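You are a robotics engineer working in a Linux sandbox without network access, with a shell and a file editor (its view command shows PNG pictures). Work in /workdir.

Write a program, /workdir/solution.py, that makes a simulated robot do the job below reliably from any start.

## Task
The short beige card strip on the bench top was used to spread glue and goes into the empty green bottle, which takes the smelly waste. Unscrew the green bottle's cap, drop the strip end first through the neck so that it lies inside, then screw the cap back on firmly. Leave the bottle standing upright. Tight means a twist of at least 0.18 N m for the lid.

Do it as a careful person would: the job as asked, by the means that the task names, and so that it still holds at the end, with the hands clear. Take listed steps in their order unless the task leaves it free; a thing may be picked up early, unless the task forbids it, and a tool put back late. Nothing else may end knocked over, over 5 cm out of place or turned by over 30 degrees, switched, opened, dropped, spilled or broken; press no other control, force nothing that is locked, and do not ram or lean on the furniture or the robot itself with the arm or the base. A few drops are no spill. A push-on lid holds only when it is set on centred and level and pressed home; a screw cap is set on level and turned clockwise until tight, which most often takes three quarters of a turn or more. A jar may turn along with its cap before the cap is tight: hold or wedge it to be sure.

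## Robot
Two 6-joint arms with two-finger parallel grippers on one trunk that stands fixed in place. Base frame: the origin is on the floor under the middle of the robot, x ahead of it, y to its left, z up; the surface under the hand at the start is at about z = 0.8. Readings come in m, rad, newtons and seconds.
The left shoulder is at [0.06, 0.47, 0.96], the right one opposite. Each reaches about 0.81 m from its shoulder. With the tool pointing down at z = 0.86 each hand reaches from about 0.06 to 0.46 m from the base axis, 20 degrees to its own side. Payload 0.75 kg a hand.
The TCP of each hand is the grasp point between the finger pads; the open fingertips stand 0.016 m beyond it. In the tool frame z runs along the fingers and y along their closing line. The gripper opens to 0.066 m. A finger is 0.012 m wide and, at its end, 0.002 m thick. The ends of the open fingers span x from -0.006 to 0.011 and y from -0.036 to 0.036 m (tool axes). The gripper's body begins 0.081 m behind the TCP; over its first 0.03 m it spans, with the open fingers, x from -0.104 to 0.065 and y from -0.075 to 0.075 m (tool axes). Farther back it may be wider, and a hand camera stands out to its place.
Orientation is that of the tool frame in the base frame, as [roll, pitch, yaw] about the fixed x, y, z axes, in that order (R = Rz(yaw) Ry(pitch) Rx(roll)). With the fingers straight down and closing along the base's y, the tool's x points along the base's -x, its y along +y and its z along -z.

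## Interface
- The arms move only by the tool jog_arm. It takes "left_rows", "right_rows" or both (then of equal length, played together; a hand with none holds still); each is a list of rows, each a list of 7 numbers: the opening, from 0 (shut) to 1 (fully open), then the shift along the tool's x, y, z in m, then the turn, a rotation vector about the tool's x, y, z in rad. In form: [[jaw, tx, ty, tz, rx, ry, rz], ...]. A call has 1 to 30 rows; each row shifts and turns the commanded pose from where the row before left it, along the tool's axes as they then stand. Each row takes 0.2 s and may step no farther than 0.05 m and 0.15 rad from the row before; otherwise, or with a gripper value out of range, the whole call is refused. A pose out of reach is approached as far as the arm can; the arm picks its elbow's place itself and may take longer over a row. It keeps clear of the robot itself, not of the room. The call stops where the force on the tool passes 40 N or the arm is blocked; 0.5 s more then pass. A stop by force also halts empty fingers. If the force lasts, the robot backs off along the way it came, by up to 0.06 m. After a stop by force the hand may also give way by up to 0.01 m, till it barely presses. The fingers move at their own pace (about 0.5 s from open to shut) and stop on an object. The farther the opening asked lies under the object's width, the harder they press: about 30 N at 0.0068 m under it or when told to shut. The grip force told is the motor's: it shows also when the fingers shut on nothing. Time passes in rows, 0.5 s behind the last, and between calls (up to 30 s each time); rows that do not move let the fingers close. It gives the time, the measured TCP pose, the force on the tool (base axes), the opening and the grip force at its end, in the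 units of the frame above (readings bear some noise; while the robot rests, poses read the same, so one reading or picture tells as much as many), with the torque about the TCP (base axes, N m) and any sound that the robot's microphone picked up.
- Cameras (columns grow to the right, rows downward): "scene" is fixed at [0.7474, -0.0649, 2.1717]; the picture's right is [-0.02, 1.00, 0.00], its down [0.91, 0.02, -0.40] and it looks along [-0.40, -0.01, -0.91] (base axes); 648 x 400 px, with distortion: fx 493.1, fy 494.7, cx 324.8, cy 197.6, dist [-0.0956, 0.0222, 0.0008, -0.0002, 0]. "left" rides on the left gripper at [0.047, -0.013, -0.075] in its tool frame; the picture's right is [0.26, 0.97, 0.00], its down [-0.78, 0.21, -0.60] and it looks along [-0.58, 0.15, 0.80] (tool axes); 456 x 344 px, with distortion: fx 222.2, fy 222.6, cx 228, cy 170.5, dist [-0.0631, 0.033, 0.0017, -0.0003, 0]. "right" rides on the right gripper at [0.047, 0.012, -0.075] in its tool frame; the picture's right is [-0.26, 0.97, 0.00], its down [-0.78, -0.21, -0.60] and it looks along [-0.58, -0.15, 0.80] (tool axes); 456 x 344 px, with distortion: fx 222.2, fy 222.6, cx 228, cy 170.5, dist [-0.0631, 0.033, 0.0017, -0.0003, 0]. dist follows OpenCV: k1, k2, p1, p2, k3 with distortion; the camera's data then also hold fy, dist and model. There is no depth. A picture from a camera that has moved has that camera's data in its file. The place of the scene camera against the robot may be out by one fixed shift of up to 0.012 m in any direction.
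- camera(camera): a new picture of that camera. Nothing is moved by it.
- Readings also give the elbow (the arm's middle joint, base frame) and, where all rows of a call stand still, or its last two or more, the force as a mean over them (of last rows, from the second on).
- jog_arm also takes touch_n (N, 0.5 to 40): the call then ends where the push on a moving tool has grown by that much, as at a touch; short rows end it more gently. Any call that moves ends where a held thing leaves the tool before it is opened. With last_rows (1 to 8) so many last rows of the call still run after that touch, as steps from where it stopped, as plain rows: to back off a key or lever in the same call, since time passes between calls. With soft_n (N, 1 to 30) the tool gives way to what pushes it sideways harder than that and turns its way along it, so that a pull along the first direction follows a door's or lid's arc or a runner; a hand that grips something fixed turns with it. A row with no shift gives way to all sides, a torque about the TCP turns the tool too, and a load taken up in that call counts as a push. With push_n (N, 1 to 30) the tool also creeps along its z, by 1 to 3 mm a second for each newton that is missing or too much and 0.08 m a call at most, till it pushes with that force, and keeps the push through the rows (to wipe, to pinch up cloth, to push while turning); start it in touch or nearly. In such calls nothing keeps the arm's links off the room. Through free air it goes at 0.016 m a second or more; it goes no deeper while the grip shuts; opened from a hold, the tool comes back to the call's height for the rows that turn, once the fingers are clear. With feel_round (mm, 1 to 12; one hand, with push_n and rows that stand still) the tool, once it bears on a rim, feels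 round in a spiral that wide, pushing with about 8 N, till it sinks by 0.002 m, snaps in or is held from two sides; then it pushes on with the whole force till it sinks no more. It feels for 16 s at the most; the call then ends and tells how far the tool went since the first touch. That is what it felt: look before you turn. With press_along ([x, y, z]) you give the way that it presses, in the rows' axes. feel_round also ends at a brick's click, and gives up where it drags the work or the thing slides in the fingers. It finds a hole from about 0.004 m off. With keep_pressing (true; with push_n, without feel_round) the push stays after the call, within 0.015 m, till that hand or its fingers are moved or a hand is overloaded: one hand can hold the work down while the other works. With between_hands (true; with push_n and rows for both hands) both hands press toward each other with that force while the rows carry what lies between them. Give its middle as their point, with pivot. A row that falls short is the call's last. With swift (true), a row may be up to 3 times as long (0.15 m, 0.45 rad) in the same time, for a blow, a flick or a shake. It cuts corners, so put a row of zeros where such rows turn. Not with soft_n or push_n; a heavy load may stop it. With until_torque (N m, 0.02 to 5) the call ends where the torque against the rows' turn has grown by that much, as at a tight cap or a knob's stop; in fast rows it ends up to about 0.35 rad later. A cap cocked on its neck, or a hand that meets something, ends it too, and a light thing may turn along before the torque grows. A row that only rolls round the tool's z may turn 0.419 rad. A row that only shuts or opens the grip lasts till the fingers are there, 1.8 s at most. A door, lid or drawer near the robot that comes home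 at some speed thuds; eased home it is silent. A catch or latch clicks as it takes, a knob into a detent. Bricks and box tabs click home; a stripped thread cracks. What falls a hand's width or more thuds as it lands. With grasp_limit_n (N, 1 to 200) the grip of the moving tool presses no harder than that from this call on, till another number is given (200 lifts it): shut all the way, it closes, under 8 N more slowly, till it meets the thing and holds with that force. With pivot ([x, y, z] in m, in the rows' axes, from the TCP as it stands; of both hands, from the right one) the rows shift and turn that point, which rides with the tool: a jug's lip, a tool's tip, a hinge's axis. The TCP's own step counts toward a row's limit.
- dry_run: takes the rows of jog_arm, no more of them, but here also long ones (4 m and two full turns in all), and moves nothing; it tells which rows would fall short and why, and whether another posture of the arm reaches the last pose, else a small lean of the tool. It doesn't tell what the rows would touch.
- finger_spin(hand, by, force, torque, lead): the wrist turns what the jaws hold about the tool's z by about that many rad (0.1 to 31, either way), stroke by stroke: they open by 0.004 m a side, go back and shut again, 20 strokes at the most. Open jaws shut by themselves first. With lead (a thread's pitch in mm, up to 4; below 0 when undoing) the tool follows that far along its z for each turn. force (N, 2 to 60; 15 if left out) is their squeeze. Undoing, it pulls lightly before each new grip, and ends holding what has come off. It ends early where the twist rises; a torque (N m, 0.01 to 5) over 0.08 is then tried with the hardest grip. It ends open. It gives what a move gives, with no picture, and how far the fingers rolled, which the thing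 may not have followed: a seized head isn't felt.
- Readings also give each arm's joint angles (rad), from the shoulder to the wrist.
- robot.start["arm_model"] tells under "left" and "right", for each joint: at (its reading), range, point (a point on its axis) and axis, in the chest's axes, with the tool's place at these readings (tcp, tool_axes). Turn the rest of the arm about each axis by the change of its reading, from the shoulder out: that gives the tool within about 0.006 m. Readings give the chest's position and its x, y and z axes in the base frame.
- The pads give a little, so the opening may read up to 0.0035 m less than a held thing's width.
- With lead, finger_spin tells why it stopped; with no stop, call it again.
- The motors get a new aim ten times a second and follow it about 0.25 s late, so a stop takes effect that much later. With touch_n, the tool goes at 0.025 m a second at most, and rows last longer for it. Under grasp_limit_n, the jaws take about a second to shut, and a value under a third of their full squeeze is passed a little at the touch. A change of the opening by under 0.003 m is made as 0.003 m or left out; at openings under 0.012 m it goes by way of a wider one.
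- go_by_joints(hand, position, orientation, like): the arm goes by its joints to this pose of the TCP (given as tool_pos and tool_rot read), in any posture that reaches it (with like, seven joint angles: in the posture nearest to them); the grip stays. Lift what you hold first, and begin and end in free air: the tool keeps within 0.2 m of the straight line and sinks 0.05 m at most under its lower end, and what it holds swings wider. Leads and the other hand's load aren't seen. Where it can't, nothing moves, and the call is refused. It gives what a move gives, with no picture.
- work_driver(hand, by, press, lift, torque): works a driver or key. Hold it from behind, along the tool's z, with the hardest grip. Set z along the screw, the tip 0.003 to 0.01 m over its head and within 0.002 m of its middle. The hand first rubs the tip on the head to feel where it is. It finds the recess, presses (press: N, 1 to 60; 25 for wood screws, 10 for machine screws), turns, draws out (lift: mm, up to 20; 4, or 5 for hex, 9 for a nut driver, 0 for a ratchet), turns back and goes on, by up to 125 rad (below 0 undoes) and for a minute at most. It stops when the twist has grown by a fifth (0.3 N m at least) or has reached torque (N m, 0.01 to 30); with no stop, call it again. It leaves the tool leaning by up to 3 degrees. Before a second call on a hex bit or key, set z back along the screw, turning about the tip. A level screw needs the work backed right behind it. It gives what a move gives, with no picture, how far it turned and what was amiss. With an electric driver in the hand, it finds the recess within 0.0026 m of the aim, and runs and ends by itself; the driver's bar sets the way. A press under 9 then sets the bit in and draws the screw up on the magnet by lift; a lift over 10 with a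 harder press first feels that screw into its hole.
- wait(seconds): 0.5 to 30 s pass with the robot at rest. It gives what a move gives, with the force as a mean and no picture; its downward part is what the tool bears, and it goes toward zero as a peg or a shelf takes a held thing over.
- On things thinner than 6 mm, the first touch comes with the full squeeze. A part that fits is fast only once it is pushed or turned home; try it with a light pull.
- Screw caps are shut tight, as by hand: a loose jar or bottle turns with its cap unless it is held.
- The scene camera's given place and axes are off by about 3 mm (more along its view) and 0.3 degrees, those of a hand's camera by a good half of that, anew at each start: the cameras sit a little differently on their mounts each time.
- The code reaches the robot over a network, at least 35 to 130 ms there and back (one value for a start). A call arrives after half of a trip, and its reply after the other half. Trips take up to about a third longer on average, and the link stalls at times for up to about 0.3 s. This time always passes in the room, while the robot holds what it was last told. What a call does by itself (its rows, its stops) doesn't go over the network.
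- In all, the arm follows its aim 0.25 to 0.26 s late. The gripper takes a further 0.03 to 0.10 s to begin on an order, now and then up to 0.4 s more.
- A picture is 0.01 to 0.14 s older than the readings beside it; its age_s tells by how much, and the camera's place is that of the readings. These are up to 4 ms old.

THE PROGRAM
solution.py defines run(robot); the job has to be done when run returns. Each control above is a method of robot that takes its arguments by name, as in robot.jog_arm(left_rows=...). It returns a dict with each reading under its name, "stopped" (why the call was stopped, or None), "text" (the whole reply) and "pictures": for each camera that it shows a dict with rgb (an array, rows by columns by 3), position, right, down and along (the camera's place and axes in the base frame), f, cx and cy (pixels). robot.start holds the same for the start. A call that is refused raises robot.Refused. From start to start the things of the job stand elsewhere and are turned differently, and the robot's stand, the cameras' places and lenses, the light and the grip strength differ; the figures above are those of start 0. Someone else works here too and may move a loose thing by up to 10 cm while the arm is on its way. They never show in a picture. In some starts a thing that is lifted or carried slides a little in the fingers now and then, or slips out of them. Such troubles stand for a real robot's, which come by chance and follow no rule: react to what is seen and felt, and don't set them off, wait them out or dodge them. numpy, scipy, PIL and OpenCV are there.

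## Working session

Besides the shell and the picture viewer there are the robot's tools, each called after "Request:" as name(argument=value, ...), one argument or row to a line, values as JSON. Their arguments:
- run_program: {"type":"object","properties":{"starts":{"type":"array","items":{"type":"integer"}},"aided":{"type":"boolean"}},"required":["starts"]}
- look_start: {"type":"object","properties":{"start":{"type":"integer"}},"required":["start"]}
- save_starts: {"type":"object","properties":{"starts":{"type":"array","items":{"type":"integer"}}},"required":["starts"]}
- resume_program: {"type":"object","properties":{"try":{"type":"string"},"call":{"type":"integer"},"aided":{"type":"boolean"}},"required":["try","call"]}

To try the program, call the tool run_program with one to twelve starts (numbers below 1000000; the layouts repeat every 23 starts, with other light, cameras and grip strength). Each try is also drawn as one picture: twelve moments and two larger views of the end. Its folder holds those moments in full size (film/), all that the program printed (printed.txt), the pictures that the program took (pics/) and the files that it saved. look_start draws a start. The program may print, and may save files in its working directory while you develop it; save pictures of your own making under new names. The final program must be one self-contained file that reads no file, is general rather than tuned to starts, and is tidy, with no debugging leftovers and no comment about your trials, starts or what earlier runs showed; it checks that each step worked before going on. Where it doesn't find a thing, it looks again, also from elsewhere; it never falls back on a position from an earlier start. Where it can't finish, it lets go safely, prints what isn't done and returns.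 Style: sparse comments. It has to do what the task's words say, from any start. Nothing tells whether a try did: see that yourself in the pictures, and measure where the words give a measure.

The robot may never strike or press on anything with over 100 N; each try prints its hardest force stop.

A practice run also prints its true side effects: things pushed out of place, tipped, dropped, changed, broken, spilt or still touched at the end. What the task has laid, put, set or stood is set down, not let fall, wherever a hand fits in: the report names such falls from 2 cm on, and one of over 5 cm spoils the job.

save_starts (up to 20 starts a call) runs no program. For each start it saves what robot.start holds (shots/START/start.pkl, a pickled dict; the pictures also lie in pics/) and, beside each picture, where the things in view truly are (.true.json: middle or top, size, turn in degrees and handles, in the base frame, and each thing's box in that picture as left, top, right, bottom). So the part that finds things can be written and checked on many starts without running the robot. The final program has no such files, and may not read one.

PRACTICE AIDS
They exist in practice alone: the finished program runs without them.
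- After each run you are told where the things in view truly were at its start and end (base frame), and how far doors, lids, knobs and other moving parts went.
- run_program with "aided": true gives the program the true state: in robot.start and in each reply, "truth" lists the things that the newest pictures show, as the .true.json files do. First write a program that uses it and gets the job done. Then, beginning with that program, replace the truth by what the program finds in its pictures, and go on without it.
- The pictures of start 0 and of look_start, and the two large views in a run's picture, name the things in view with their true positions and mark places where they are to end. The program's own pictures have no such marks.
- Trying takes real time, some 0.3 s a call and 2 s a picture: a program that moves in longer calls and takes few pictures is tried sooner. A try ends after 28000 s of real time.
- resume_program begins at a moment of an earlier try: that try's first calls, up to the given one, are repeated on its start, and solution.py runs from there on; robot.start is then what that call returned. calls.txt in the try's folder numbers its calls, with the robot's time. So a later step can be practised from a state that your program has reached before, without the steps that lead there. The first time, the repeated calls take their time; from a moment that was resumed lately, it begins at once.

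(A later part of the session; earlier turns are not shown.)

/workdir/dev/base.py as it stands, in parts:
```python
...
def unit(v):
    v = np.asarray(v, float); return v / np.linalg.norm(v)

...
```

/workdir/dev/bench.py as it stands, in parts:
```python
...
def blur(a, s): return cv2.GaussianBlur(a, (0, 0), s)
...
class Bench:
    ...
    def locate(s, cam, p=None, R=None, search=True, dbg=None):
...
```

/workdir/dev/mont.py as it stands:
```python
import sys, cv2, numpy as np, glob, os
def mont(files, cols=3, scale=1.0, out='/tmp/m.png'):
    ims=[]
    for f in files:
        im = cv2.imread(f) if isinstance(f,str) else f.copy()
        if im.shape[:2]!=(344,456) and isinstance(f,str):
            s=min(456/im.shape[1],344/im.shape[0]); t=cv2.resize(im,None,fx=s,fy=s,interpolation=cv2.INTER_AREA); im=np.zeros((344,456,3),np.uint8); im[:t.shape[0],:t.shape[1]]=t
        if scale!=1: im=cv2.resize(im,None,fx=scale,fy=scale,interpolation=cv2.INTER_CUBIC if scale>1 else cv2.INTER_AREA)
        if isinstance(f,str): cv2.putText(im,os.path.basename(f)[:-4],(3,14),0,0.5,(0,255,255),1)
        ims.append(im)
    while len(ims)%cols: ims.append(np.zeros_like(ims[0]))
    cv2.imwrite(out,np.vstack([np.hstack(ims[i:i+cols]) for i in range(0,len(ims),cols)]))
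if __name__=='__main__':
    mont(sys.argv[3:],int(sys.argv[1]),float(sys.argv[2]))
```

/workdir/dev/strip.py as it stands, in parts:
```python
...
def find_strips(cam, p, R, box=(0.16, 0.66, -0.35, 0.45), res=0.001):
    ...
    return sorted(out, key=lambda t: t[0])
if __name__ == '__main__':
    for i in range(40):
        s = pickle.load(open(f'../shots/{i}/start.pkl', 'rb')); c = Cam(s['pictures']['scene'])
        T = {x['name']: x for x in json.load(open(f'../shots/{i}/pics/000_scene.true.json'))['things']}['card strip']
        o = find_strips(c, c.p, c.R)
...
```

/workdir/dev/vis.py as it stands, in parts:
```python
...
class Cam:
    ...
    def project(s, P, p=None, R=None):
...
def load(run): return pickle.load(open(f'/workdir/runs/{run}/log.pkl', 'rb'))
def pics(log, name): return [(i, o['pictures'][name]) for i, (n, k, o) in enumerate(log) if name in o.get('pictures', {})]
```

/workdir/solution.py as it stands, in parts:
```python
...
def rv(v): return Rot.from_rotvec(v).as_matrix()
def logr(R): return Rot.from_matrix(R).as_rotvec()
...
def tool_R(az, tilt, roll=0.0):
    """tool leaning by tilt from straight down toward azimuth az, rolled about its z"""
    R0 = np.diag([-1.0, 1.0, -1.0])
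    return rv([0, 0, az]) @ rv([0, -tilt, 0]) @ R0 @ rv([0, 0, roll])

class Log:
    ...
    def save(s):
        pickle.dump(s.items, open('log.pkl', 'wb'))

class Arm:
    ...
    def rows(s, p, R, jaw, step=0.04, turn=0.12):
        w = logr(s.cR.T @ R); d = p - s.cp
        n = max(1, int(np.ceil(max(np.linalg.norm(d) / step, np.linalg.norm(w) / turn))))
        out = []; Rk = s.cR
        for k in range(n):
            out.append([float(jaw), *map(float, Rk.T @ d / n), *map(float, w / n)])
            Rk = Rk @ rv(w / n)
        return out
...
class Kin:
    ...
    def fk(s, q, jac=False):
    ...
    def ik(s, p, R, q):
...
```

```bash
cd /workdir/dev; cat > hand.py <<'EOF'
from strip import *
UP = np.array([0, 0, 1.0])
class Hand:
    PLAY = np.array([0.0025, 0.015, 0.006, 0.003, 0.003, 0.002])
    SAG = np.array([0, -0.015, 0, 0, 0, 0])
    def __init__(s, robot, side):
        s.r, s.side = robot, side
        s.kin = Kin(robot.start, side)
        s.dp, s.dR = np.zeros(3), np.eye(3)
        s.slack = np.zeros(6); s.opening = 1.0; s.verbose = True
    def get(s, k): return s.r.last[s.side + '_' + k]
    def read(s): return np.array(s.get('tool_pos')), Rot.from_euler('xyz', s.get('tool_rot')).as_matrix()
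    def pose(s):
        p, R = s.read(); return p + s.dp, R @ s.dR
    def joints(s): return s.kin.ik(*s.read(), np.array(s.get('joint angles'))[Kin.J])[0]
    def look(s):
        c = Cam(s.r.camera(camera=s.side)['pictures'][s.side]); p, R = s.read()
        c.off, c.rot = R.T @ (c.p - p), R.T @ c.R
        s.place(c); return c
    def place(s, c):
        p, R = s.pose(); c.p, c.R = p + R @ c.off, R @ c.rot
    def adopt(s, c, cp, cR):
        p, R = s.read(); Rt = cR @ c.rot.T
        s.dR, s.dp = R.T @ Rt, cp - Rt @ c.off - p; s.place(c)
    def level(s, bench):
        c = s.look(); res = bench.locate(c)
        s.adopt(c, res[0], res[1])
        print(s.side, 'level %.2f' % res[2], (s.dp * 1e3).round(1), np.degrees(logr(s.dR)).round(1))
        return c
    def jog(s, p=None, R=None, step=0.035, turn=0.11, still=2, **kw):
        p0, R0 = s.pose(); p = p0 if p is None else np.asarray(p, float); R = R0 if R is None else R
        w = logr(R0.T @ R); n = max(1, int(np.ceil(max(np.linalg.norm(p - p0) / step, np.linalg.norm(w) / turn))))
        q0 = q = s.joints(); slack = s.slack.copy(); qc0 = q + s.SAG + s.PLAY * slack
        a, A = s.kin.fk(qc0); rows = []
        for k in range(1, n + 1):
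            qn, e = s.kin.ik(p0 + (p - p0) * k / n - s.dp, R0 @ rv(w * k / n) @ s.dR.T, q)
            if e > 1e-3: print('IK FAIL', k, n, e)
            big = np.abs(qn - q) * n > 0.0015
            slack[big] = np.sign(qn - q)[big]; q = qn
            b, B = s.kin.fk(q + s.SAG + s.PLAY * slack)
            d, t = A.T @ (b - a), logr(A.T @ B); m = int(max(np.linalg.norm(d) / 0.049, np.linalg.norm(t) / 0.148)) + 1
            for i in range(m): rows.append([s.opening, *(rv(t * i / m).T @ d / m).tolist(), *(t / m).tolist()])
            a, A = b, B
        rows += [[s.opening] + [0.0] * 6] * still
        for i in range(0, len(rows), 30):
            o = s.r.jog_arm(**{s.side + '_rows': rows[i:i + 30]}, **kw)
            if o['stopped']: break
        q1 = s.joints()
        left = (q + s.PLAY * slack - q1) / s.PLAY
        s.slack = np.where(np.abs(q1 - q0) > 0.003, slack, np.clip(left, -1, 1))
        p1, R1 = s.pose()
        if s.verbose: print(s.side[0], 't%.0f' % o['time'], p.round(4), 'err', ((p1 - p) * 1e3).round(1), np.degrees(logr(R1 @ R.T)).round(1), 'F', s.get('wrist_force'), 'gap', s.get('finger_gap'), s.get('gripper_force'), o['stopped'] or '')
        return o
    def goto(s, p, R, tol=0.001, rtol=0.012, tries=5, **kw):
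        for i in range(tries):
            o = s.jog(p, R, **kw); p1, R1 = s.pose()
            if o['stopped'] or (np.linalg.norm(p1 - p) < tol and np.linalg.norm(logr(R1.T @ R)) < rtol): break
        return o
    def grip(s, gap, still=4, **kw):
        s.opening = float(np.clip(gap / 0.066, 0, 1))
        o = s.r.jog_arm(**{s.side + '_rows': [[s.opening] + [0.0] * 6] * still}, **kw)
        if s.verbose: print(s.side[0], 'grip', s.get('finger_gap'), s.get('gripper_force'), s.pose()[0].round(4), o['stopped'] or '')
        return o
def truth(o, name):
    return next((t for t in o['truth'] if t['name'] == name), None)
def show(r, *names):
    for n in names:
        t = truth(r.items[-1][2], n); print('   TRUE', n, t and (t['centre'], t['yaw'], t['tilt'], t['foot_top_z']))
EOF
cat > mk.sh <<'EOF'
#!/bin/bash
# mk.sh part1 part2 ... : concatenates the parts into solution.py
cd /workdir/dev
python3 - "$@" <<'PY'
import sys,re
out=''
for f in sys.argv[1:]:
    t=open(f+'.py').read().split("if __name__ ==")[0]
    out+=re.sub(r'^from \w+ import \*\n','',t,flags=re.M)+'\n'
open('/workdir/solution.py','w').write(out)
PY
EOF
chmod +x mk.sh
cat > wrap.py <<'EOF'
def run(robot):
    import io, contextlib, traceback
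    np.set_printoptions(suppress=True, linewidth=200)
    r = Log(robot)
    with open('out.txt', 'w') as f, contextlib.redirect_stdout(f):
        try: main(r)
        except Exception: print(traceback.format_exc())
    r.save()
EOF
cat > e1.py <<'EOF'
def main(r):
    S = Cam(r.start['pictures']['scene']); B = Bench(S)
    _, c, u, *_ = find_strips(S, S.p, S.R)[0]
    H = Hand(r, 'right')
    if u @ (c - [0.06, -0.47, 0.8]) < 0: u = -u
    az = np.arctan2(u[1], u[0]); R = tool_R(az, 0.0)
    H.jog(c + 0.16 * UP, R); H.level(B)
    H.goto(c + 0.08 * UP - 0.012 * u, R, 0.003); cam = H.level(B)
    _, c2, u2, size, _ = find_strips(cam, cam.p, cam.R)[0]; print(c, c2, u, u2, size)
    u = u2 * np.sign(u2 @ u); R = tool_R(np.arctan2(u[1], u[0]), 0.0)
    H.grip(0.032)
    H.goto(c2 + 0.03 * UP - 0.014 * u, R); cam = H.look()
    o = find_strips(cam, cam.p, cam.R); print(o[:1])
    H.jog(c2 + 0.020 * UP - 0.014 * u, R)
    o = H.jog(c2 + 0.000 * UP - 0.014 * u, R, step=0.002, touch_n=4); print(o['text'])
    H.look(); show(r, 'card strip')
    H.grip(0.0, still=10, grasp_limit_n=6); H.look(); show(r, 'card strip')
    H.jog(H.pose()[0] + 0.03 * UP, step=0.01); H.look(); show(r, 'card strip')
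    H.jog(H.pose()[0] + 0.2 * UP); H.look(); show(r, 'card strip')
    H.jog(R=tool_R(az, -0.5)); H.look(); show(r, 'card strip')
EOF
./mk.sh base vis bench strip hand wrap e1
```

```text
(no output)
```

Request:
run_program(
  starts=[16],
  aided=true,
)

```text
start 16: the program ran to its end; ended at 27 s after 20 calls; force stops 0; side effects: shank strip is still touched; picture: runs/005_start16/film.png
truly, at the start (base frame, m): thinner bottle middle [0.441, 0.25, 0.901], turned -148.0 degrees; card strip middle [0.366, -0.08, 0.801], turned -92.0 degrees; lid middle [0.441, 0.25, 0.998], turned -148.0 degrees; lasting margin middle [0.571, -0.348, 0.9], its own corners [[0.64, -0.32, 0.887], [0.522, -0.319, 0.914], [0.522, -0.372, 0.914], [0.64, -0.387, 0.887]], 44% lying open; bench stove knob middle [0.55, 0.358, 0.858], turned to 0.0 degrees (shut 0.0, open 150.0)
truly, at the end (base frame, m): thinner bottle middle [0.441, 0.25, 0.901], turned -148.0 degrees; card strip middle [0.365, -0.087, 1.03], turned -91.0 degrees; lid middle [0.441, 0.25, 0.998], turned -148.0 degrees; lasting margin middle [0.571, -0.202, 0.901], its own corners [[0.64, -0.163, 0.887], [0.522, -0.178, 0.915], [0.522, -0.231, 0.916], [0.64, -0.23, 0.887]], 49% lying open; shoe on its last middle [0.64, -0.051, 0.853], turned -180.0 degrees; shoe on its last middle [0.64, -0.201, 0.853], turned -180.0 degrees; lasting margin middle [0.571, -0.348, 0.9], its own corners [[0.64, -0.32, 0.887], [0.522, -0.319, 0.914], [0.522, -0.372, 0.914], [0.64, -0.387, 0.887]], 44% lying open; shoe on its last middle [0.64, -0.349, 0.853], turned 180.0 degrees; bound insole middle [0.65, 0.101, 0.807], turned 2.0 degrees; bound insole middle [0.65, 0.101, 0.802], turned 0.0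 degrees; bench stove knob middle [0.55, 0.358, 0.858], turned to 0.0 degrees (shut 0.0, open 150.0)
truly, parts that move: bench stove knob turns from 0 (shut) to 150 (open) degrees: 0 at the start, 0 to 0 on the way, 0 at the end
```

```bash
cd /workdir; cat runs/005_start16/out.txt | grep -v '^left_\|^chest\|elbow' | cut -c1-250; python3 dev/mont.py 3 0.8 $(ls runs/005_start16/pics/*right.png | tail -6)
```

```text
r t5 [ 0.3653 -0.0761  0.961 ] err [-2.  -0.  -6.2] [-0.6  0.8  0. ] F [-6.0, -8.6, 0.9] gap 0.066 0.0 
right level 0.84 [-3.1 10.7  0.3] [ 0.4 -2.6 -1.1]
r t7 [ 0.3651 -0.0881  0.881 ] err [ 3.5 -0.4  0.2] [ 0.3 -0.2  0.1] F [3.0, 3.7, 5.6] gap 0.066 0.0 
r t9 [ 0.3651 -0.0881  0.881 ] err [-0.5 -0.3 -0.7] [-0.2 -0.   0. ] F [9.8, 10.4, -2.8] gap 0.066 0.1 
right level 0.81 [-3.1 10.1 -0.2] [ 0.5 -2.5 -0.9]
[ 0.36531478 -0.07606317  0.801     ] [ 0.36546629 -0.07523146  0.801     ] [0.01799099 0.99983815 0.        ] [0.03448078 0.99940536 0.        ] [0.04990371 0.01782029]
r grip 0.0319 0.1 [ 0.3644 -0.0895  0.8799] 
r t13 [ 0.365  -0.0892  0.831 ] err [0.4 2.3 3.6] [0.3 0.1 0.1] F [4.2, 4.1, 5.4] gap 0.0319 0.1 
r t14 [ 0.365  -0.0892  0.831 ] err [ 0.4  0.3 -0.7] [-0.1 -0.  -0.1] F [2.9, 3.8, 5.4] gap 0.0319 0.0 
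[(np.float64(0.07354312459761683), array([ 0.36513048, -0.07393202,  0.801     ]), array([0.03415629, 0.9994165 , 0.        ]), array([0.05110388, 0.01797282]), array([0.35509902, 0.4456586 , 0.4488138 ], dtype=float32))]
r t16 [ 0.365  -0.0892  0.821 ] err [-0.7 -1.3 -0.1] [-0.1 -0.  -0.1] F [2.1, 4.0, 5.2] gap 0.0319 0.1 
r t17 [ 0.365  -0.0892  0.801 ] err [-0.1 -1.3 16.2] [-0.1 -0.  -0.1] F [-2.0, -2.4, 0.2] gap 0.0323 0.5 stopped in row 4 (right hand): the force on the tool changed by as much as was asked; the commanded pose now lies on the row's line, as far along
time: 17.2
right_tool_pos: [0.368, -0.1007, 0.8174]
right_tool_rot: [3.134, -0.046, -1.621]
right_wrist_force: [-2.0, -2.4, 0.2]
right_torque: [0.39, -0.17, -0.03]
right_finger_gap: 0.0323
right_gripper_force: 0.5
right_joint angles: [0.885, 0.644, 0.0, 1.442, -0.024, 1.098, -0.625]
right joints allow a turn about the tool's z of: [3.665, -2.443]
stopped in row 4 (right hand): the force on the tool changed by as much as was asked; the commanded pose now lies on the row's line, as far along as the tool got
   TRUE card strip ([0.366, -0.08, 0.801], -92.0, 0, [0.8, 0.802])
r grip 0.0175 5.3 [ 0.3651 -0.09    0.8171] 
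   TRUE card strip ([0.367, -0.079, 0.802], -93.0, 1, [0.8, 0.803])
r t23 [ 0.3651 -0.09    0.8471] err [ 0.6 -0.2  1.2] [-0.   0.  -0.2] F [-2.3, -1.1, -9.4] gap 0.0175 5.1 
   TRUE card strip ([0.367, -0.078, 0.833], -93.0, 1, [0.831, 0.835])
r t25 [ 0.3657 -0.0902  1.0483] err [-0.7 -1.5  4.8] [ 0.4 -0.5  0.1] F [-15.9, -19.7, -13.4] gap 0.0175 5.6 
   TRUE card strip ([0.366, -0.078, 1.038], -92.0, 1, [1.036, 1.039])
IK FAIL 4 5 0.012725165527788351
IK FAIL 5 5 0.02695845072197495
r t27 [ 0.365  -0.0917  1.0531] err [-1.6 -2.5 -0.3] [12.2 -0.9 -0.6] F [-16.9, -25.2, -13.4] gap 0.0175 5.3 
   TRUE card strip ([0.365, -0.087, 1.03], -91.0, 16, [1.022, 1.038])
```

View /tmp/m.png

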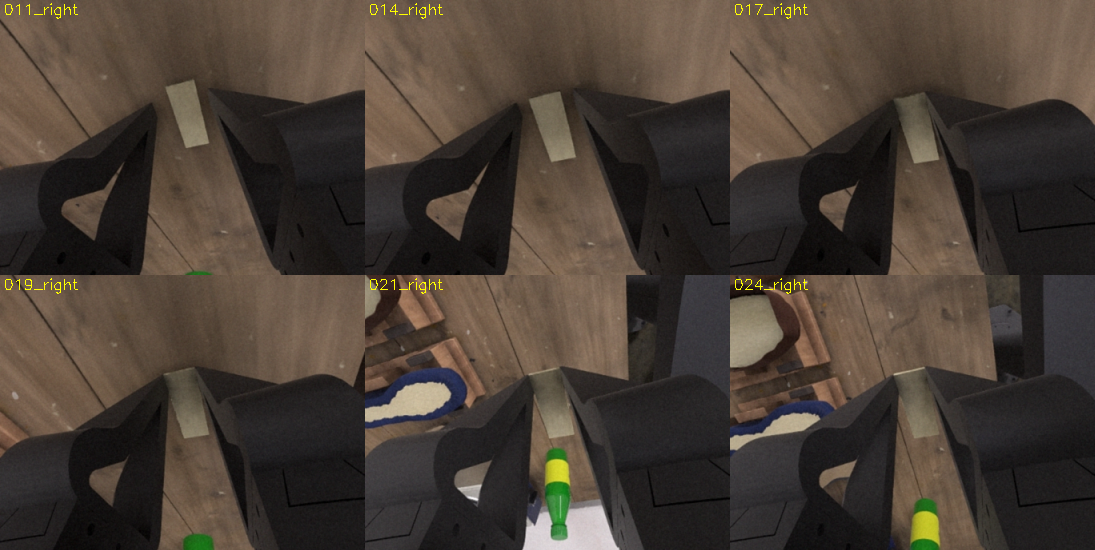

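```bash
cd /workdir/dev; cat > t1.py <<'EOF'
from bench import *
np.set_printoptions(suppress=True, linewidth=200)
log=load('003_start0'); b=Bench(Cam(pics(log,'scene')[0][1]))
ims=[]
for i in (4,5):
    c=Cam(pics(log,'left')[i][1]); p,R,*_=b.locate(c)
    ax=np.array([0.35-0.004,0.147+0.0075,0.8])
    v=unit((ax-p)*[1,1,0]); s=np.cross([0,0,1],v)
    Z,S=np.meshgrid(np.arange(0.22,-0.01,-0.0003),np.arange(-0.045,0.045,0.0003),indexing='ij')
    uv=c.project(ax+S[...,None]*s+Z[...,None]*np.array([0,0,1]),p,R).astype(np.float32)
    im=cv2.remap(c.rgb,uv[...,0],uv[...,1],cv2.INTER_CUBIC)[...,::-1].copy()
    im=np.clip(im*1.5,0,255).astype(np.uint8)
    for z in np.arange(0,0.22,0.01):
        y=int((0.22-z)/0.0003); cv2.line(im,(0,y),(15,y),(0,0,255)); cv2.putText(im,'%d'%round(z*1000),(16,y+4),0,0.35,(0,0,255))
    ims.append(im)
# fingers over starts
for side in ('left','right'):
    acc=[]
    for i in range(40):
        s=pickle.load(open(f'../shots/{i}/start.pkl','rb')); c=Cam(s['pictures'][side])
        tp=np.array(s[side+'_tool_pos']); tR=Rot.from_euler('xyz',s[side+'_tool_rot']).as_matrix()
        if i<4: print(side,(tR.T@(c.p-tp)).round(4),c.K[0,0],c.K[0,2],c.K[1,2],c.dist,s[side+'_finger_gap'])
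        row=[]
        for y in (-0.033,0.033):
            Xx,Zz=np.meshgrid(np.arange(-0.03,0.04,0.0004),np.arange(0.03,-0.06,-0.0004))
            uv=c.project(tp+np.stack([Xx,np.full_like(Xx,y),Zz],-1)@tR.T).astype(np.float32)
            row.append(cv2.remap(c.rgb,uv[...,0],uv[...,1],cv2.INTER_LINEAR))
        acc.append(np.hstack(row))
    ims.append(np.clip(np.mean(acc,0)[...,::-1]*2,0,255).astype(np.uint8))
f=np.vstack(ims[2:]); f=cv2.resize(f,None,fx=ims[0].shape[0]/f.shape[0],fy=ims[0].shape[0]/f.shape[0])
cv2.imwrite('/tmp/m.png',np.hstack([ims[0],ims[1],f]))
for i in range(23):
    T=json.load(open(f'../shots/{i}/pics/000_scene.true.json'))['things']
    k=[t['centre'] for t in T if t['name']=='bench stove knob']; print(k[0][:2] if k else None,end=' ')
EOF
python3 t1.py
```

```text
left [ 0.0473 -0.0128 -0.0752] 222.2 228.0 170.5 [-0.0631  0.033   0.0017 -0.0003  0.    ] 0.0659
left [ 0.0477 -0.013  -0.0757] 222.2 228.0 170.5 [-0.0631  0.033   0.0017 -0.0003  0.    ] 0.066
left [ 0.0471 -0.0118 -0.0754] 222.2 228.0 170.5 [-0.0631  0.033   0.0017 -0.0003  0.    ] 0.066
left [ 0.0474 -0.0131 -0.0753] 222.2 228.0 170.5 [-0.0631  0.033   0.0017 -0.0003  0.    ] 0.066
right [ 0.0472  0.0119 -0.0759] 222.2 228.0 170.5 [-0.0631  0.033   0.0017 -0.0003  0.    ] 0.0659
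right [ 0.0471  0.0122 -0.076 ] 222.2 228.0 170.5 [-0.0631  0.033   0.0017 -0.0003  0.    ] 0.066
right [ 0.0472  0.0131 -0.0762] 222.2 228.0 170.5 [-0.0631  0.033   0.0017 -0.0003  0.    ] 0.066
right [ 0.047   0.012  -0.0762] 222.2 228.0 170.5 [-0.0631  0.033   0.0017 -0.0003  0.    ] 0.066
[0.5, 0.358] None None None [0.5, 0.358] [0.55, 0.358] None [0.55, 0.358] [0.55, 0.358] [0.55, 0.358] [0.5, 0.358] None [0.55, 0.358] [0.55, 0.408] None None [0.55, 0.358] [0.55, 0.358] None None None None None 
```

View /tmp/m.png

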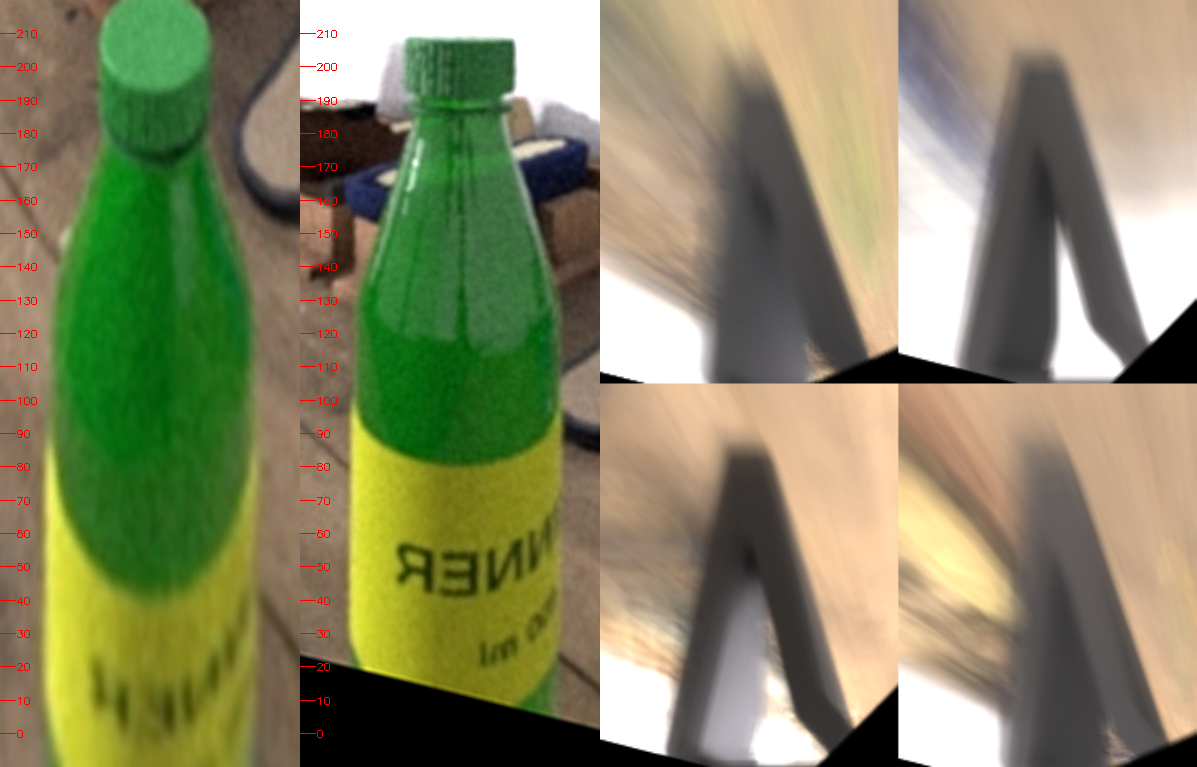

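```bash
cd /workdir/dev; cat > fit.py <<'EOF'
from hand import *
def cross_section(img, uv, nrm, offs):
    tan = nrm[:, ::-1] * [1, -1]
    g = uv[:, None, None] + offs[None, :, None, None] * nrm[:, None, None] + np.array([-1.5, 0, 1.5])[None, None, :, None] * tan[:, None, None]
    g = g.reshape(len(uv), -1, 2).astype(np.float32)
    v = cv2.remap(img, g[..., 0], g[..., 1], cv2.INTER_LINEAR, borderMode=cv2.BORDER_REPLICATE)
    return v.reshape(len(uv), len(offs), 3, 3).mean(2)

def find_edges(img, uv, nrm, tint, reach):
    """Offset along each normal of the step at which the given tint falls off, and the step's height."""
    offs = np.arange(-reach - 2, reach + 2.01, 0.5)
    v = cross_section(img, uv, nrm, offs)
    d = v[:, :-4] - v[:, 4:]; offs = offs[2:-2]
    anyway = ~tint.any(1)
    g = np.where(anyway[:, None], np.linalg.norm(d, axis=2), np.einsum('ijk,ik->ij', d, tint))
    k = np.clip((g * np.exp(-0.5 * (offs / reach) ** 2)).argmax(1), 1, len(offs) - 2); i = np.arange(len(uv))
    for _ in range(2):
        k = np.clip(k + (g[i, k + 1] > g[i, k]) - 1 * (g[i, k - 1] > np.maximum(g[i, k], g[i, k + 1])), 1, len(offs) - 2)
    a, b, c = g[i, k - 1], g[i, k], g[i, k + 1]
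    peak = (b >= a) & (b >= c)
    return offs[k] + 0.25 * (a - c) / np.minimum(a - 2 * b + c, -1e-6) * peak, b * peak

def fit_model(cam, outline, p, R, spread, reaches=(12, 8, 5, 3, 2, 2), hidden=None, dbg=None, prior=None):
    """Moves the frame (p, R) till outline(eye) lies on edges of the picture."""
    img = blur(cam.rgb.astype(np.float32), 0.7)
    p0, R0 = prior or (p, R); info = 1 / np.asarray(spread, float) ** 2
    for reach in reaches:
        X, N, tint = outline(R.T @ (cam.p - p))
        if len(X) < 8: return None
        X, N = p + X @ R.T, N @ R.T
        T = np.cross(N, X - cam.p); T /= np.linalg.norm(T, axis=1)[:, None]
        uv = cam.project(X); t = cam.project(X + 1e-4 * T) - uv
        nrm = t[:, ::-1] * [1, -1] / (np.linalg.norm(t, axis=1)[:, None] + 1e-9)
        nrm *= np.sign(((cam.project(X + 1e-4 * N) - uv) * nrm).sum(1))[:, None]
        ok = (uv > 3).all(1) & (uv < [cam.w - 4, cam.h - 4]).all(1) & ((X - cam.p) @ cam.R[:, 2] > 0.01)
        if hidden is not None:
            ok[ok] = ~hidden[uv[ok, 1].astype(int), uv[ok, 0].astype(int)]
        if ok.sum() < 8: return None
        X, uv, nrm, tint = X[ok], uv[ok], nrm[ok], tint[ok]
        off, height = find_edges(img, uv, nrm, tint, reach)
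        G = np.stack([((cam.project(X + 1e-4 * e) - uv) * nrm).sum(1) / 1e-4 for e in np.eye(3)], 1)
        J = np.c_[G @ R, np.cross(X - p, G) @ R]
        e = np.r_[R.T @ (p - p0), logr(R0.T @ R)]
        x = np.zeros(6)
        for scale in (reach, reach / 2, reach / 4, reach / 4):
            w = np.clip(height / 15 - 0.2, 0, 1) / (1 + ((off - J @ x) / max(scale, 0.6)) ** 2) ** 2 / max(scale, 1.0) ** 2
            H = J.T @ (J * w[:, None]) + np.diag(info)
            x = np.linalg.solve(H, J.T @ (w * off) - info * e)
        p, R = p + R @ x[:3], R @ rv(x[3:])
    good = (np.abs(off - J @ x) < 1.2) & (height > 6)
    if dbg is not None: dbg.update(uv=uv, nrm=nrm, off=off, good=good, X=(X - p) @ R, G=G, res=off - J @ x, sd=np.sqrt(np.diag(np.linalg.inv(H))))
    return p, R, good.mean(), int(good.sum())

def draw(cam, d, scale=2):
    im = cv2.resize(np.clip(cam.rgb[..., ::-1] * 1.3, 0, 255).astype(np.uint8), None, fx=scale, fy=scale, interpolation=cv2.INTER_CUBIC)
    for u, g in zip(d['uv'], d['good']):
        cv2.circle(im, tuple(np.round((u + .5) * scale - .5).astype(int)), 1, (255, 0, 255) if g else (0, 0, 255), -1)
    return im

GREEN, PALE, RED, DARK, ANY = np.array([[-.5, 1, -.5], [.5, 0, .5], [1, -.3, 0], [-.4, -.4, -.4], [0, 0, 0]], float)
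BODY = np.array([[0.0, 0.026], [0.006, 0.030], [0.112, 0.030], [0.126, 0.0293], [0.14, 0.0272], [0.16, 0.0215], [0.185, 0.0135], [0.19, 0.0135]])
CAP_R, CAP_H, TOP = 0.0165, 0.016, 0.206
LABEL = (0.035, 0.095)
CAPPED = np.r_[BODY, [[0.1901, CAP_R], [TOP, CAP_R]]]

def blocked(X, eye, profile, near, far):
    """Whether the sight lines through X cut the solid, between these distances beyond X."""
    d = X - eye; d /= np.linalg.norm(d, axis=1)[:, None]
    Q = X[:, None] + np.arange(near, far, 0.002)[None, :, None] * d[:, None]
    return (np.hypot(Q[..., 0], Q[..., 1]) < np.interp(Q[..., 2], *profile.T, left=0, right=0) - 0.0003).any(1)

def flanks(eye, profile, zs):
    r = np.interp(zs, *profile.T); slope = (np.interp(zs + 5e-4, *profile.T) - np.interp(zs - 5e-4, *profile.T)) / 1e-3
    c = (r - slope * (zs - eye[2])) / np.hypot(eye[0], eye[1]); k = np.abs(c) < 0.98
    a = np.arctan2(eye[1], eye[0]) + np.r_[np.arccos(c[k]), -np.arccos(c[k])]
    r, slope, zs = (np.tile(v[k], 2) for v in (r, slope, zs))
    return np.c_[r * np.cos(a), r * np.sin(a), zs], np.c_[np.cos(a), np.sin(a), -slope]

def circle(eye, r, z, n):
    a = np.linspace(0, 2 * np.pi, n, endpoint=False)
    out = np.c_[np.cos(a), np.sin(a), 0 * a]; X = out * r + [0, 0, z]
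    N = np.cross(np.c_[-np.sin(a), np.cos(a), 0 * a], X - eye); N /= np.linalg.norm(N, axis=1)[:, None]
    return X, N * np.sign((N * out).sum(1))[:, None], ((eye - X) * out).sum(1) / np.linalg.norm(eye - X, axis=1)

def bottle_outline(eye):
    parts = []
    X, N = flanks(eye, CAPPED, np.arange(0.008, 0.183, 0.003)); parts.append((X, N, np.tile(GREEN, (len(X), 1))))
    for z, sign in zip(LABEL, (-1, 1)):
        X, N, facing = circle(eye, 0.03, z, 60); k = facing > 0.25
        parts.append((X[k], N[k] * sign * np.sign(N[k, 2:]), np.tile(RED, (k.sum(), 1))))
    X, N = flanks(eye, CAPPED, np.arange(0.192, 0.205, 0.002))
    Xc, Nc, facing = circle(eye, CAP_R, TOP, 60)
    inner = np.r_[np.zeros(len(X), bool), (facing > 0) == (eye[2] > TOP)]
    X, N = np.r_[X, Xc], np.r_[N, Nc]
    tint = np.where(blocked(X, eye, BODY, 0.002, 0.22)[:, None], PALE, GREEN); tint[inner] = ANY
    parts.append((X, N, tint))
    X, N, tint = (np.concatenate(v) for v in zip(*parts))
    k = ~blocked(X, eye, CAPPED, -0.22, -0.003)
    return X[k], N[k], tint[k]

def finger_mask(cam, p, R, gap, grow=9):
    m = np.zeros((cam.h, cam.w), np.uint8)
    for sgn in (-1, 1):
        pts = [[x, sgn * (gap / 2 + t), z] for z, xs, ts in ((0.016, (-0.003, 0.008), (0, 0.003)), (-0.02, (-0.009, 0.02), (0, 0.014)), (-0.045, (-0.014, 0.028), (0, 0.022)), (-0.06, (-0.02, 0.03), (0, 0.03))) for x in xs for t in ts]
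        cv2.fillConvexPoly(m, cv2.convexHull(cam.project(p + np.array(pts) @ R.T).astype(np.int32)), 1)
    return cv2.dilate(m, np.ones((grow, grow), np.uint8)) > 0

def greenness(rgb):
    f = blur(rgb.astype(np.float32), 0.8)
    return (f @ GREEN.astype(np.float32)) / (f.mean(2) + 15)

def spot_bottle(cam, near=None, span=0.04, hidden=None):
    """Place on the bench at which an upright bottle best covers the picture's green."""
    g = np.clip((greenness(cam.rgb) - 0.12) / 0.12, 0, 1).astype(np.float32)
    known = np.ones_like(g) if hidden is None else (~hidden).astype(np.float32)
    zs = np.arange(0.01, 0.205, 0.012); r = np.interp(zs, *CAPPED.T)
    def best(xs, ys):
        B = np.stack(np.meshgrid(xs, ys, [BENCH], indexing='ij'), -1).reshape(-1, 3)
        side = np.cross(UP, B - cam.p); side /= np.linalg.norm(side, axis=1)[:, None] + 1e-9
        fr = np.array([-0.8, -0.4, 0, 0.4, 0.8])
        P = B[:, None, None] + zs[None, :, None, None] * UP + (r[:, None] * fr)[None, :, :, None] * side[:, None, None]
        uv = cam.project(P).reshape(len(B), -1, 2).astype(np.float32)
        v, k = (cv2.remap(a, uv[..., 0], uv[..., 1], cv2.INTER_LINEAR) for a in (g * known, known))
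        sc = (v.sum(1) + 0.6 * (1 - k).sum(1)) / v.shape[1]
        top = sc > sc.max() - 0.03; top &= np.linalg.norm(B - B[sc.argmax()], axis=1) < 0.03
        return B[top].mean(0), v.sum(1)[sc.argmax()] / v.shape[1]
    if near is None: near = best(np.arange(0.15, 0.7, 0.008), np.arange(-0.45, 0.6, 0.008))[0]; span = 0.016
    d = np.arange(-span, span + 1e-4, 0.002)
    return best(near[0] + d, near[1] + d)
if __name__ == '__main__':
    np.set_printoptions(suppress=True, linewidth=200)
    log = load('003_start0'); S = Cam(pics(log, 'scene')[0][1]); b = Bench(S)
    foot, sc = spot_bottle(S); print(foot, sc)
    d = {}; res = fit_model(S, bottle_outline, foot, np.eye(3), [.01, .01, 1e-4, 1e-4, 1e-4, 1e-4], (4, 2, 2), dbg=d); print(res[0], res[2:])
    ims = []
    for i, pic in pics(log, 'left')[1:]:
        o = [x[2] for x in log[:i] if 'left_tool_pos' in x[2]][-1]
        c = Cam(pic); hid = finger_mask(c, np.array(o['left_tool_pos']), Rot.from_euler('xyz', o['left_tool_rot']).as_matrix(), 0.066)
        c.p, c.R, *_ = b.locate(c)
        f, sc = spot_bottle(c, foot, hidden=hid)
        p, R, q, n = fit_model(c, bottle_outline, f, np.eye(3), [.02, .02, .01, .05, .05, 1e-4], hidden=hid, dbg=d)
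        print(i, f.round(4), round(sc, 2), p.round(4), (p + TOP * R[:, 2]).round(4), np.degrees(logr(R)).round(1), round(q, 2), n, (d['sd'] * [1e3, 1e3, 1e3, 57, 57, 57]).round(2))
        c.rgb = c.rgb.copy(); c.rgb[hid, 2] += 40
        ims.append(draw(c, d)[:, 200:700])
    cv2.imwrite('/tmp/m.png', np.hstack([ims[2], ims[4], ims[5]]))
EOF
python3 fit.py
```

```text
[0.34590588 0.15265882 0.8       ] 1.0
[0.3434073  0.15429742 0.79999913] (np.float64(0.9794871794871794), 191)
5 [0.3466 0.1548 0.8   ] 1.0 [0.3449 0.1548 0.8038] [0.3471 0.1553 1.0098] [-0.1  0.6  0. ] 0.86 140 [0.53 0.51 1.63 0.2  0.23 0.01]
9 [0.3475 0.1553 0.8   ] 1.0 [0.3433 0.1561 0.8002] [0.3484 0.1556 1.0061] [0.1 1.4 0. ] 0.84 137 [0.32 0.29 0.61 0.1  0.14 0.01]
11 [0.3469 0.1561 0.8   ] 1.0 [0.3431 0.1558 0.8003] [0.3495 0.1556 1.0062] [ 0.1  1.8 -0. ] 0.94 160 [0.27 0.27 0.39 0.09 0.11 0.01]
13 [0.3445 0.1565 0.8   ] 1.0 [0.3446 0.1552 0.8011] [0.3486 0.1538 1.0071] [0.4 1.1 0. ] 0.84 185 [0.44 0.45 0.98 0.21 0.22 0.01]
15 [0.3614 0.1424 0.8   ] 1.0 [0.3463 0.1519 0.8024] [0.3562 0.1496 1.0081] [0.6 2.7 0. ] 0.67 144 [0.89 1.05 0.14 0.42 0.4  0.01]
17 [0.3711 0.1327 0.8   ] 1.0 [0.3665 0.1248 0.7944] [0.3657 0.1374 1.    ] [-3.5 -0.2 -0. ] 0.4 81 [2.16 2.47 0.46 0.89 0.81 0.01]
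```

View /tmp/m.png

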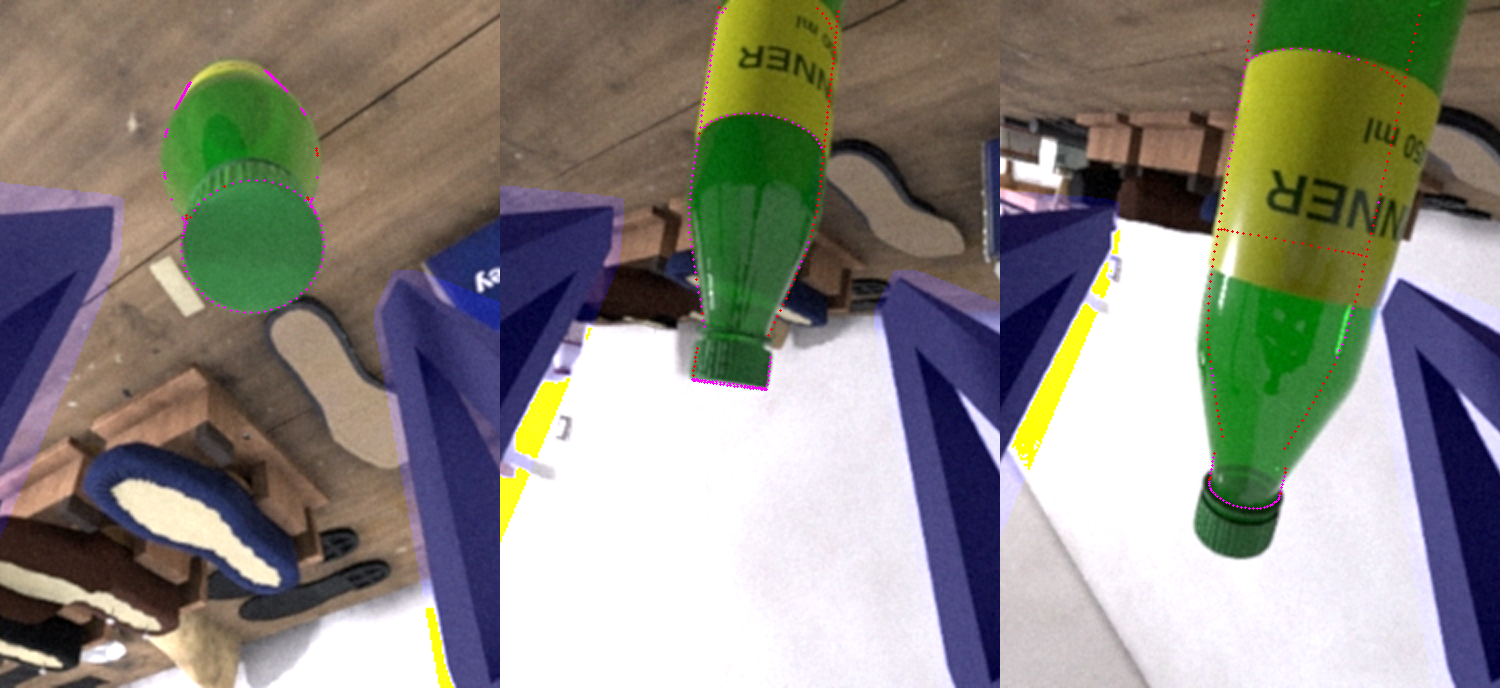

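```bash
cd /workdir/dev; sed -i 's/^LABEL = (0.035, 0.095)/LABEL = ()/' fit.py; cat > e2.py <<'EOF'
def see_bottle(H, near, tilt=0.06):
    c = H.look(); hid = finger_mask(c, *H.pose(), H.get('finger_gap'))
    f, sc = spot_bottle(c, near, 0.03, hidden=hid)
    p, R, q, n = fit_model(c, bottle_outline, f, np.eye(3), [.02, .02, .01, tilt, tilt, 1e-4], hidden=hid)
    print('  bottle', f.round(4), round(sc, 2), p.round(4), (p + TOP * R[:, 2]).round(4), np.degrees(logr(R)).round(1), round(q, 2), n)
    return p, R
def main(r):
    S = Cam(r.start['pictures']['scene']); B = Bench(S)
    foot, _ = spot_bottle(S)
    L, H = Hand(r, 'left'), Hand(r, 'right')
    az = np.arctan2(foot[1] + 0.47, foot[0] - 0.06); u = np.array([np.cos(az), np.sin(az), 0])
    H.jog(foot + 0.25 * UP - 0.2 * u, tool_R(az, 0.3)); H.level(B); see_bottle(H, foot)
    H.jog(foot + 0.20 * UP - 0.16 * u, tool_R(az, 0.6)); H.level(B); foot, _ = see_bottle(H, foot)
    H.jog(foot + 0.14 * UP - 0.14 * u, tool_R(az, 1.0)); see_bottle(H, foot)
    Rg = tool_R(az, 1.42)
    H.goto(foot + 0.09 * UP - 0.12 * u, Rg, 0.003); foot, Rb = see_bottle(H, foot)
    for d in (0.08, 0.055):
        H.goto(foot + Rb @ (0.085 * UP - d * u), Rb @ Rg, 0.002); foot, Rb = see_bottle(H, foot)
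    H.goto(foot + Rb @ (0.085 * UP - 0.04 * u), Rb @ Rg, 0.001)
    H.jog(foot + Rb @ (0.085 * UP + 0.01 * u), Rb @ Rg, step=0.01); H.look(); show(r, 'thinner bottle')
    H.grip(0.0, still=6); H.look(); show(r, 'thinner bottle')
    az = np.arctan2(foot[1] - 0.47, foot[0] - 0.06); Rt = tool_R(az, 0)
    L.jog(foot + 0.3 * UP, Rt); L.level(B); foot, Rb = see_bottle(L, foot, 0.001)
    L.goto(foot + 0.24 * UP, Rt, 0.002); L.level(B); foot, Rb = see_bottle(L, foot, 0.001)
    L.goto(foot + 0.209 * UP, Rt, 0.001); see_bottle(L, foot, 0.001)
    L.grip(0.0, still=6); L.look(); show(r, 'thinner bottle', 'lid')
    o = r.finger_spin(hand='left', by=-12, force=30, lead=-3); print(o['text'])
    L.look(); H.look(); show(r, 'thinner bottle', 'lid')
EOF
./mk.sh base vis bench strip hand fit wrap e2
```

```text
(no output)
```

Request:
run_program(
  starts=[0],
  aided=true,
)

```text
start 0: the program ran to its end; ended at 90 s after 38 calls; force stops 0; side effects: thinner bottle is still touched; picture: runs/006_start0/film.png
truly, at the start (base frame, m): thinner bottle middle [0.35, 0.147, 0.901], turned -172.0 degrees; card strip middle [0.423, 0.043, 0.801], turned 174.0 degrees; lid middle [0.35, 0.147, 0.998], turned -173.0 degrees; lasting margin middle [0.521, -0.348, 0.9], its own corners [[0.59, -0.32, 0.887], [0.472, -0.319, 0.914], [0.472, -0.372, 0.914], [0.59, -0.387, 0.887]], 44% lying open; bench stove knob middle [0.5, 0.358, 0.858], turned to 0.0 degrees (shut 0.0, open 150.0); lasting margin middle [0.521, -0.202, 0.901], its own corners [[0.59, -0.163, 0.887], [0.472, -0.178, 0.915], [0.472, -0.231, 0.916], [0.59, -0.23, 0.887]], 49% lying open; shoe on its last middle [0.59, -0.349, 0.853], turned 180.0 degrees; pincer handle middle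 [0.58, -0.485, 0.809], turned to 10.0 degrees (shut 0.0, open 42.0)
truly, at the end (base frame, m): thinner bottle middle [0.348, 0.15, 0.902], turned -171.0 degrees; card strip middle [0.423, 0.043, 0.801], turned 174.0 degrees; lid middle [0.347, 0.15, 1.0], turned -44.0 degrees; bench stove knob middle [0.5, 0.358, 0.858], turned to 0.0 degrees (shut 0.0, open 150.0); bound insole middle [0.6, 0.101, 0.807], turned 2.0 degrees; bound insole middle [0.6, 0.101, 0.802], turned 0.0 degrees; shoe on its last middle [0.59, -0.051, 0.853], turned -180.0 degrees; bench gas stove middle [0.684, 0.34, 0.867], turned -90.0 degrees; lasting margin middle [0.521, -0.202, 0.901], its own corners [[0.59, -0.163, 0.887], [0.472, -0.178, 0.915], [0.472, -0.231, 0.916], [0.59, -0.23, 0.887]], 49% lying open; shoe on its last middle [0.59, -0.201, 0.853], turned -180.0 degrees
truly, parts that move: bench stove knob turns from 0 (shut) to 150 (open) degrees: 0 at the start, 0 to 0 on the way, 0 at the end; pincer handle turns from 0 (shut) to 42 (open) degrees: 10 at the start, 10 to 10 on the way, 10 at the end
```

```bash
cd /workdir; cat runs/006_start0/out.txt | grep -v '^chest\|elbow' | cut -c1-250; python3 dev/mont.py 4 0.8 $(ls runs/006_start0/pics/*right.png | tail -4) $(ls runs/006_start0/pics/*left.png | tail -4); tail -8 runs/006_start0/calls.txt
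```

```text
r t5 [ 0.2624 -0.0291  1.05  ] err [ 1.7 -0.8 -4.1] [-0.6  0.4 -0.1] F [-5.6, -12.4, -4.7] gap 0.0659 0.2 
right level 0.86 [-9.1 10.6  3.1] [-1.  -1.6  4.5]
  bottle [0.3412 0.1491 0.8   ] 1.0 [0.3452 0.1569 0.7983] [0.3472 0.1595 1.0043] [-0.7  0.6  0. ] 0.83 160
r t8 [0.2791 0.0073 1.    ] err [-0.3 -0.5 -6.1] [-0.9 -0.1  0.3] F [3.1, 6.2, 4.3] gap 0.0659 0.0 
right level 0.78 [-5.9  8.8  5.3] [-1.2 -1.4  5.2]
  bottle [0.3452 0.1507 0.8   ] 1.0 [0.3436 0.1529 0.8003] [0.3503 0.1594 1.0061] [-1.8  1.9  0. ] 0.85 163
r t11 [0.2852 0.0256 0.9403] err [-1.3 -0.   5.8] [0.9 0.2 0.4] F [1.7, 0.7, 6.2] gap 0.0659 0.0 
  bottle [0.3521 0.1674 0.8   ] 1.0 [0.3434 0.1555 0.8002] [0.3479 0.1586 1.0061] [-0.9  1.3 -0. ] 0.77 126
r t13 [0.2936 0.0438 0.8903] err [ 1.2  2.1 -0.3] [-0.1 -0.1 -0.3] F [-4.3, -9.0, 6.4] gap 0.0659 0.0 
  bottle [0.3523 0.1721 0.8   ] 0.98 [0.3427 0.1614 0.7994] [0.3447 0.1584 1.0054] [0.8 0.5 0. ] 0.82 127
r t14 [0.3102 0.0874 0.8837] err [ 0.2 -0.2  1.3] [ 0.2 -0.1 -0.3] F [-6.3, -12.1, 6.4] gap 0.0659 0.1 
  bottle [0.3594 0.1809 0.8   ] 0.97 [0.3405 0.1549 0.7808] [0.3489 0.1634 0.9864] [-2.4  2.3  0. ] 0.71 99
r t16 [0.3211 0.1085 0.8686] err [ 1.1  1.1 -0.3] [-0.  -0.1  0.3] F [-7.4, -12.6, 5.8] gap 0.0659 0.0 
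  bottle [0.3564 0.1741 0.8   ] 0.99 [0.3422 0.1564 0.783 ] [0.3497 0.1634 0.9887] [-2.   2.1  0. ] 0.52 79
r t17 [0.3286 0.123  0.8697] err [ 0.7 -0.3  0. ] [-0.3  0.2 -0.2] F [-4.9, -14.0, 5.2] gap 0.0659 0.0 
r t19 [0.3495 0.1684 0.8674] err [-1.1  0.9 -1. ] [-0.3  0.1  0.2] F [-7.0, -16.4, 6.3] gap 0.0659 0.0 
   TRUE thinner bottle ([0.35, 0.147, 0.901], -172.0, 0, [0.8, 1.003])
r grip 0.0533 29.9 [0.3486 0.1693 0.8664] 
   TRUE thinner bottle ([0.346, 0.149, 0.902], -171.0, 0, [0.8, 1.003])
l t24 [0.3422 0.1564 1.083 ] err [ 0.3  0.2 -3.7] [ 0.3  0.1 -0.1] F [-10.9, 12.3, -8.2] gap 0.0659 0.1 
left level 0.73 [2.3 9.9 2.9] [-2.   1.   0.5]
  bottle [0.3436 0.1578 0.8   ] 1.0 [0.3442 0.1588 0.802 ] [0.3443 0.1589 1.008 ] [-0.  0. -0.] 0.87 142
l t27 [0.3442 0.1588 1.042 ] err [ 1.  -0.2 -2.6] [0.2 0.3 0.3] F [11.9, -14.4, 5.4] gap 0.0659 0.1 
l t28 [0.3442 0.1588 1.042 ] err [ 0.9 -0.  -2.5] [ 0.5 -0.1 -0.3] F [9.3, -7.7, -0.4] gap 0.0659 0.0 
l t30 [0.3442 0.1588 1.042 ] err [-0.4 -0.5  0.6] [-0.2 -0.1 -0.1] F [10.5, -12.2, 2.1] gap 0.0659 0.0 
left level 0.71 [-0.3  9.8  2.1] [-2.3  0.6  0.8]
  bottle [0.3428 0.1583 0.8   ] 1.0 [0.3425 0.1595 0.802 ] [0.3426 0.1595 1.008 ] [-0.  0.  0.] 0.89 153
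l t32 [0.3425 0.1595 1.011 ] err [0.5 0.9 3.7] [-0.4 -0.2  0.2] F [-0.2, -1.6, 7.3] gap 0.0659 0.1 
l t34 [0.3425 0.1595 1.011 ] err [ 0.8  1.1 -1. ] [ 0.2  0.2 -0. ] F [-5.8, 6.6, -1.1] gap 0.0659 0.1 
l t35 [0.3425 0.1595 1.011 ] err [-0.5  0.1 -1.2] [ 0.3  0.1 -0. ] F [4.2, -3.2, -4.7] gap 0.0659 0.1 
l t36 [0.3425 0.1595 1.011 ] err [-0.3 -0.5 -1. ] [-0.1  0.3 -0. ] F [9.4, -11.3, 1.3] gap 0.0659 0.0 
l t37 [0.3425 0.1595 1.011 ] err [ 1.2  0.8 -0.8] [ 0.3 -0.4 -0. ] F [7.9, -8.3, -2.2] gap 0.0659 0.0 
  bottle [0.3441 0.1587 0.8   ] 1.0 [0.3432 0.1599 0.8024] [0.3433 0.1599 1.0084] [-0.  0.  0.] 0.73 128
l grip 0.0314 30.3 [0.3436 0.1604 1.0105] 
   TRUE thinner bottle ([0.346, 0.15, 0.902], -171.0, 0, [0.8, 1.003])
   TRUE lid ([0.346, 0.15, 0.999], -171.0, 0, [0.991, 1.007])
time: 89.7
left_tool_pos: [0.3449, 0.1524, 1.0372]
left_tool_rot: [3.105, -0.024, -0.904]
left_wrist_force: [-7.1, 7.1, -8.8]
left_torque: [-0.17, -0.29, -0.02]
left_finger_gap: 0.0659
left_gripper_force: 0.1
left_joint angles: [0.822, 0.215, 0.0, 1.367, 0.038, 1.536, 3.056]
right_tool_pos: [0.3557, 0.1613, 0.8613]
right_tool_rot: [-2.81, 1.339, -1.675]
right_wrist_force: [0.1, -0.2, 0.2]
right_torque: [0.0, 0.03, -0.03]
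right_finger_gap: 0.0533
right_gripper_force: 30.3
right_joint angles: [1.136, 0.906, 0.0, 1.365, 0.024, -0.48, -0.098]
stopped: the force on the tool changed by as much as was asked; the commanded pose is now the measured one
fingers rolled: -2.182
strokes: 3
   TRUE thinner bottle ([0.348, 0.15, 0.902], -171.0, 0, [0.8, 1.003])
   TRUE lid ([0.347, 0.15, 1.0], -44.0, 0, [0.992, 1.008])
31 36.1 s jog_arm
32 37.3 s jog_arm
33 37.4 s camera
34 39.4 s jog_arm
35 39.5 s camera
36 89.7 s finger_spin
37 89.8 s camera
38 89.9 s camera
```

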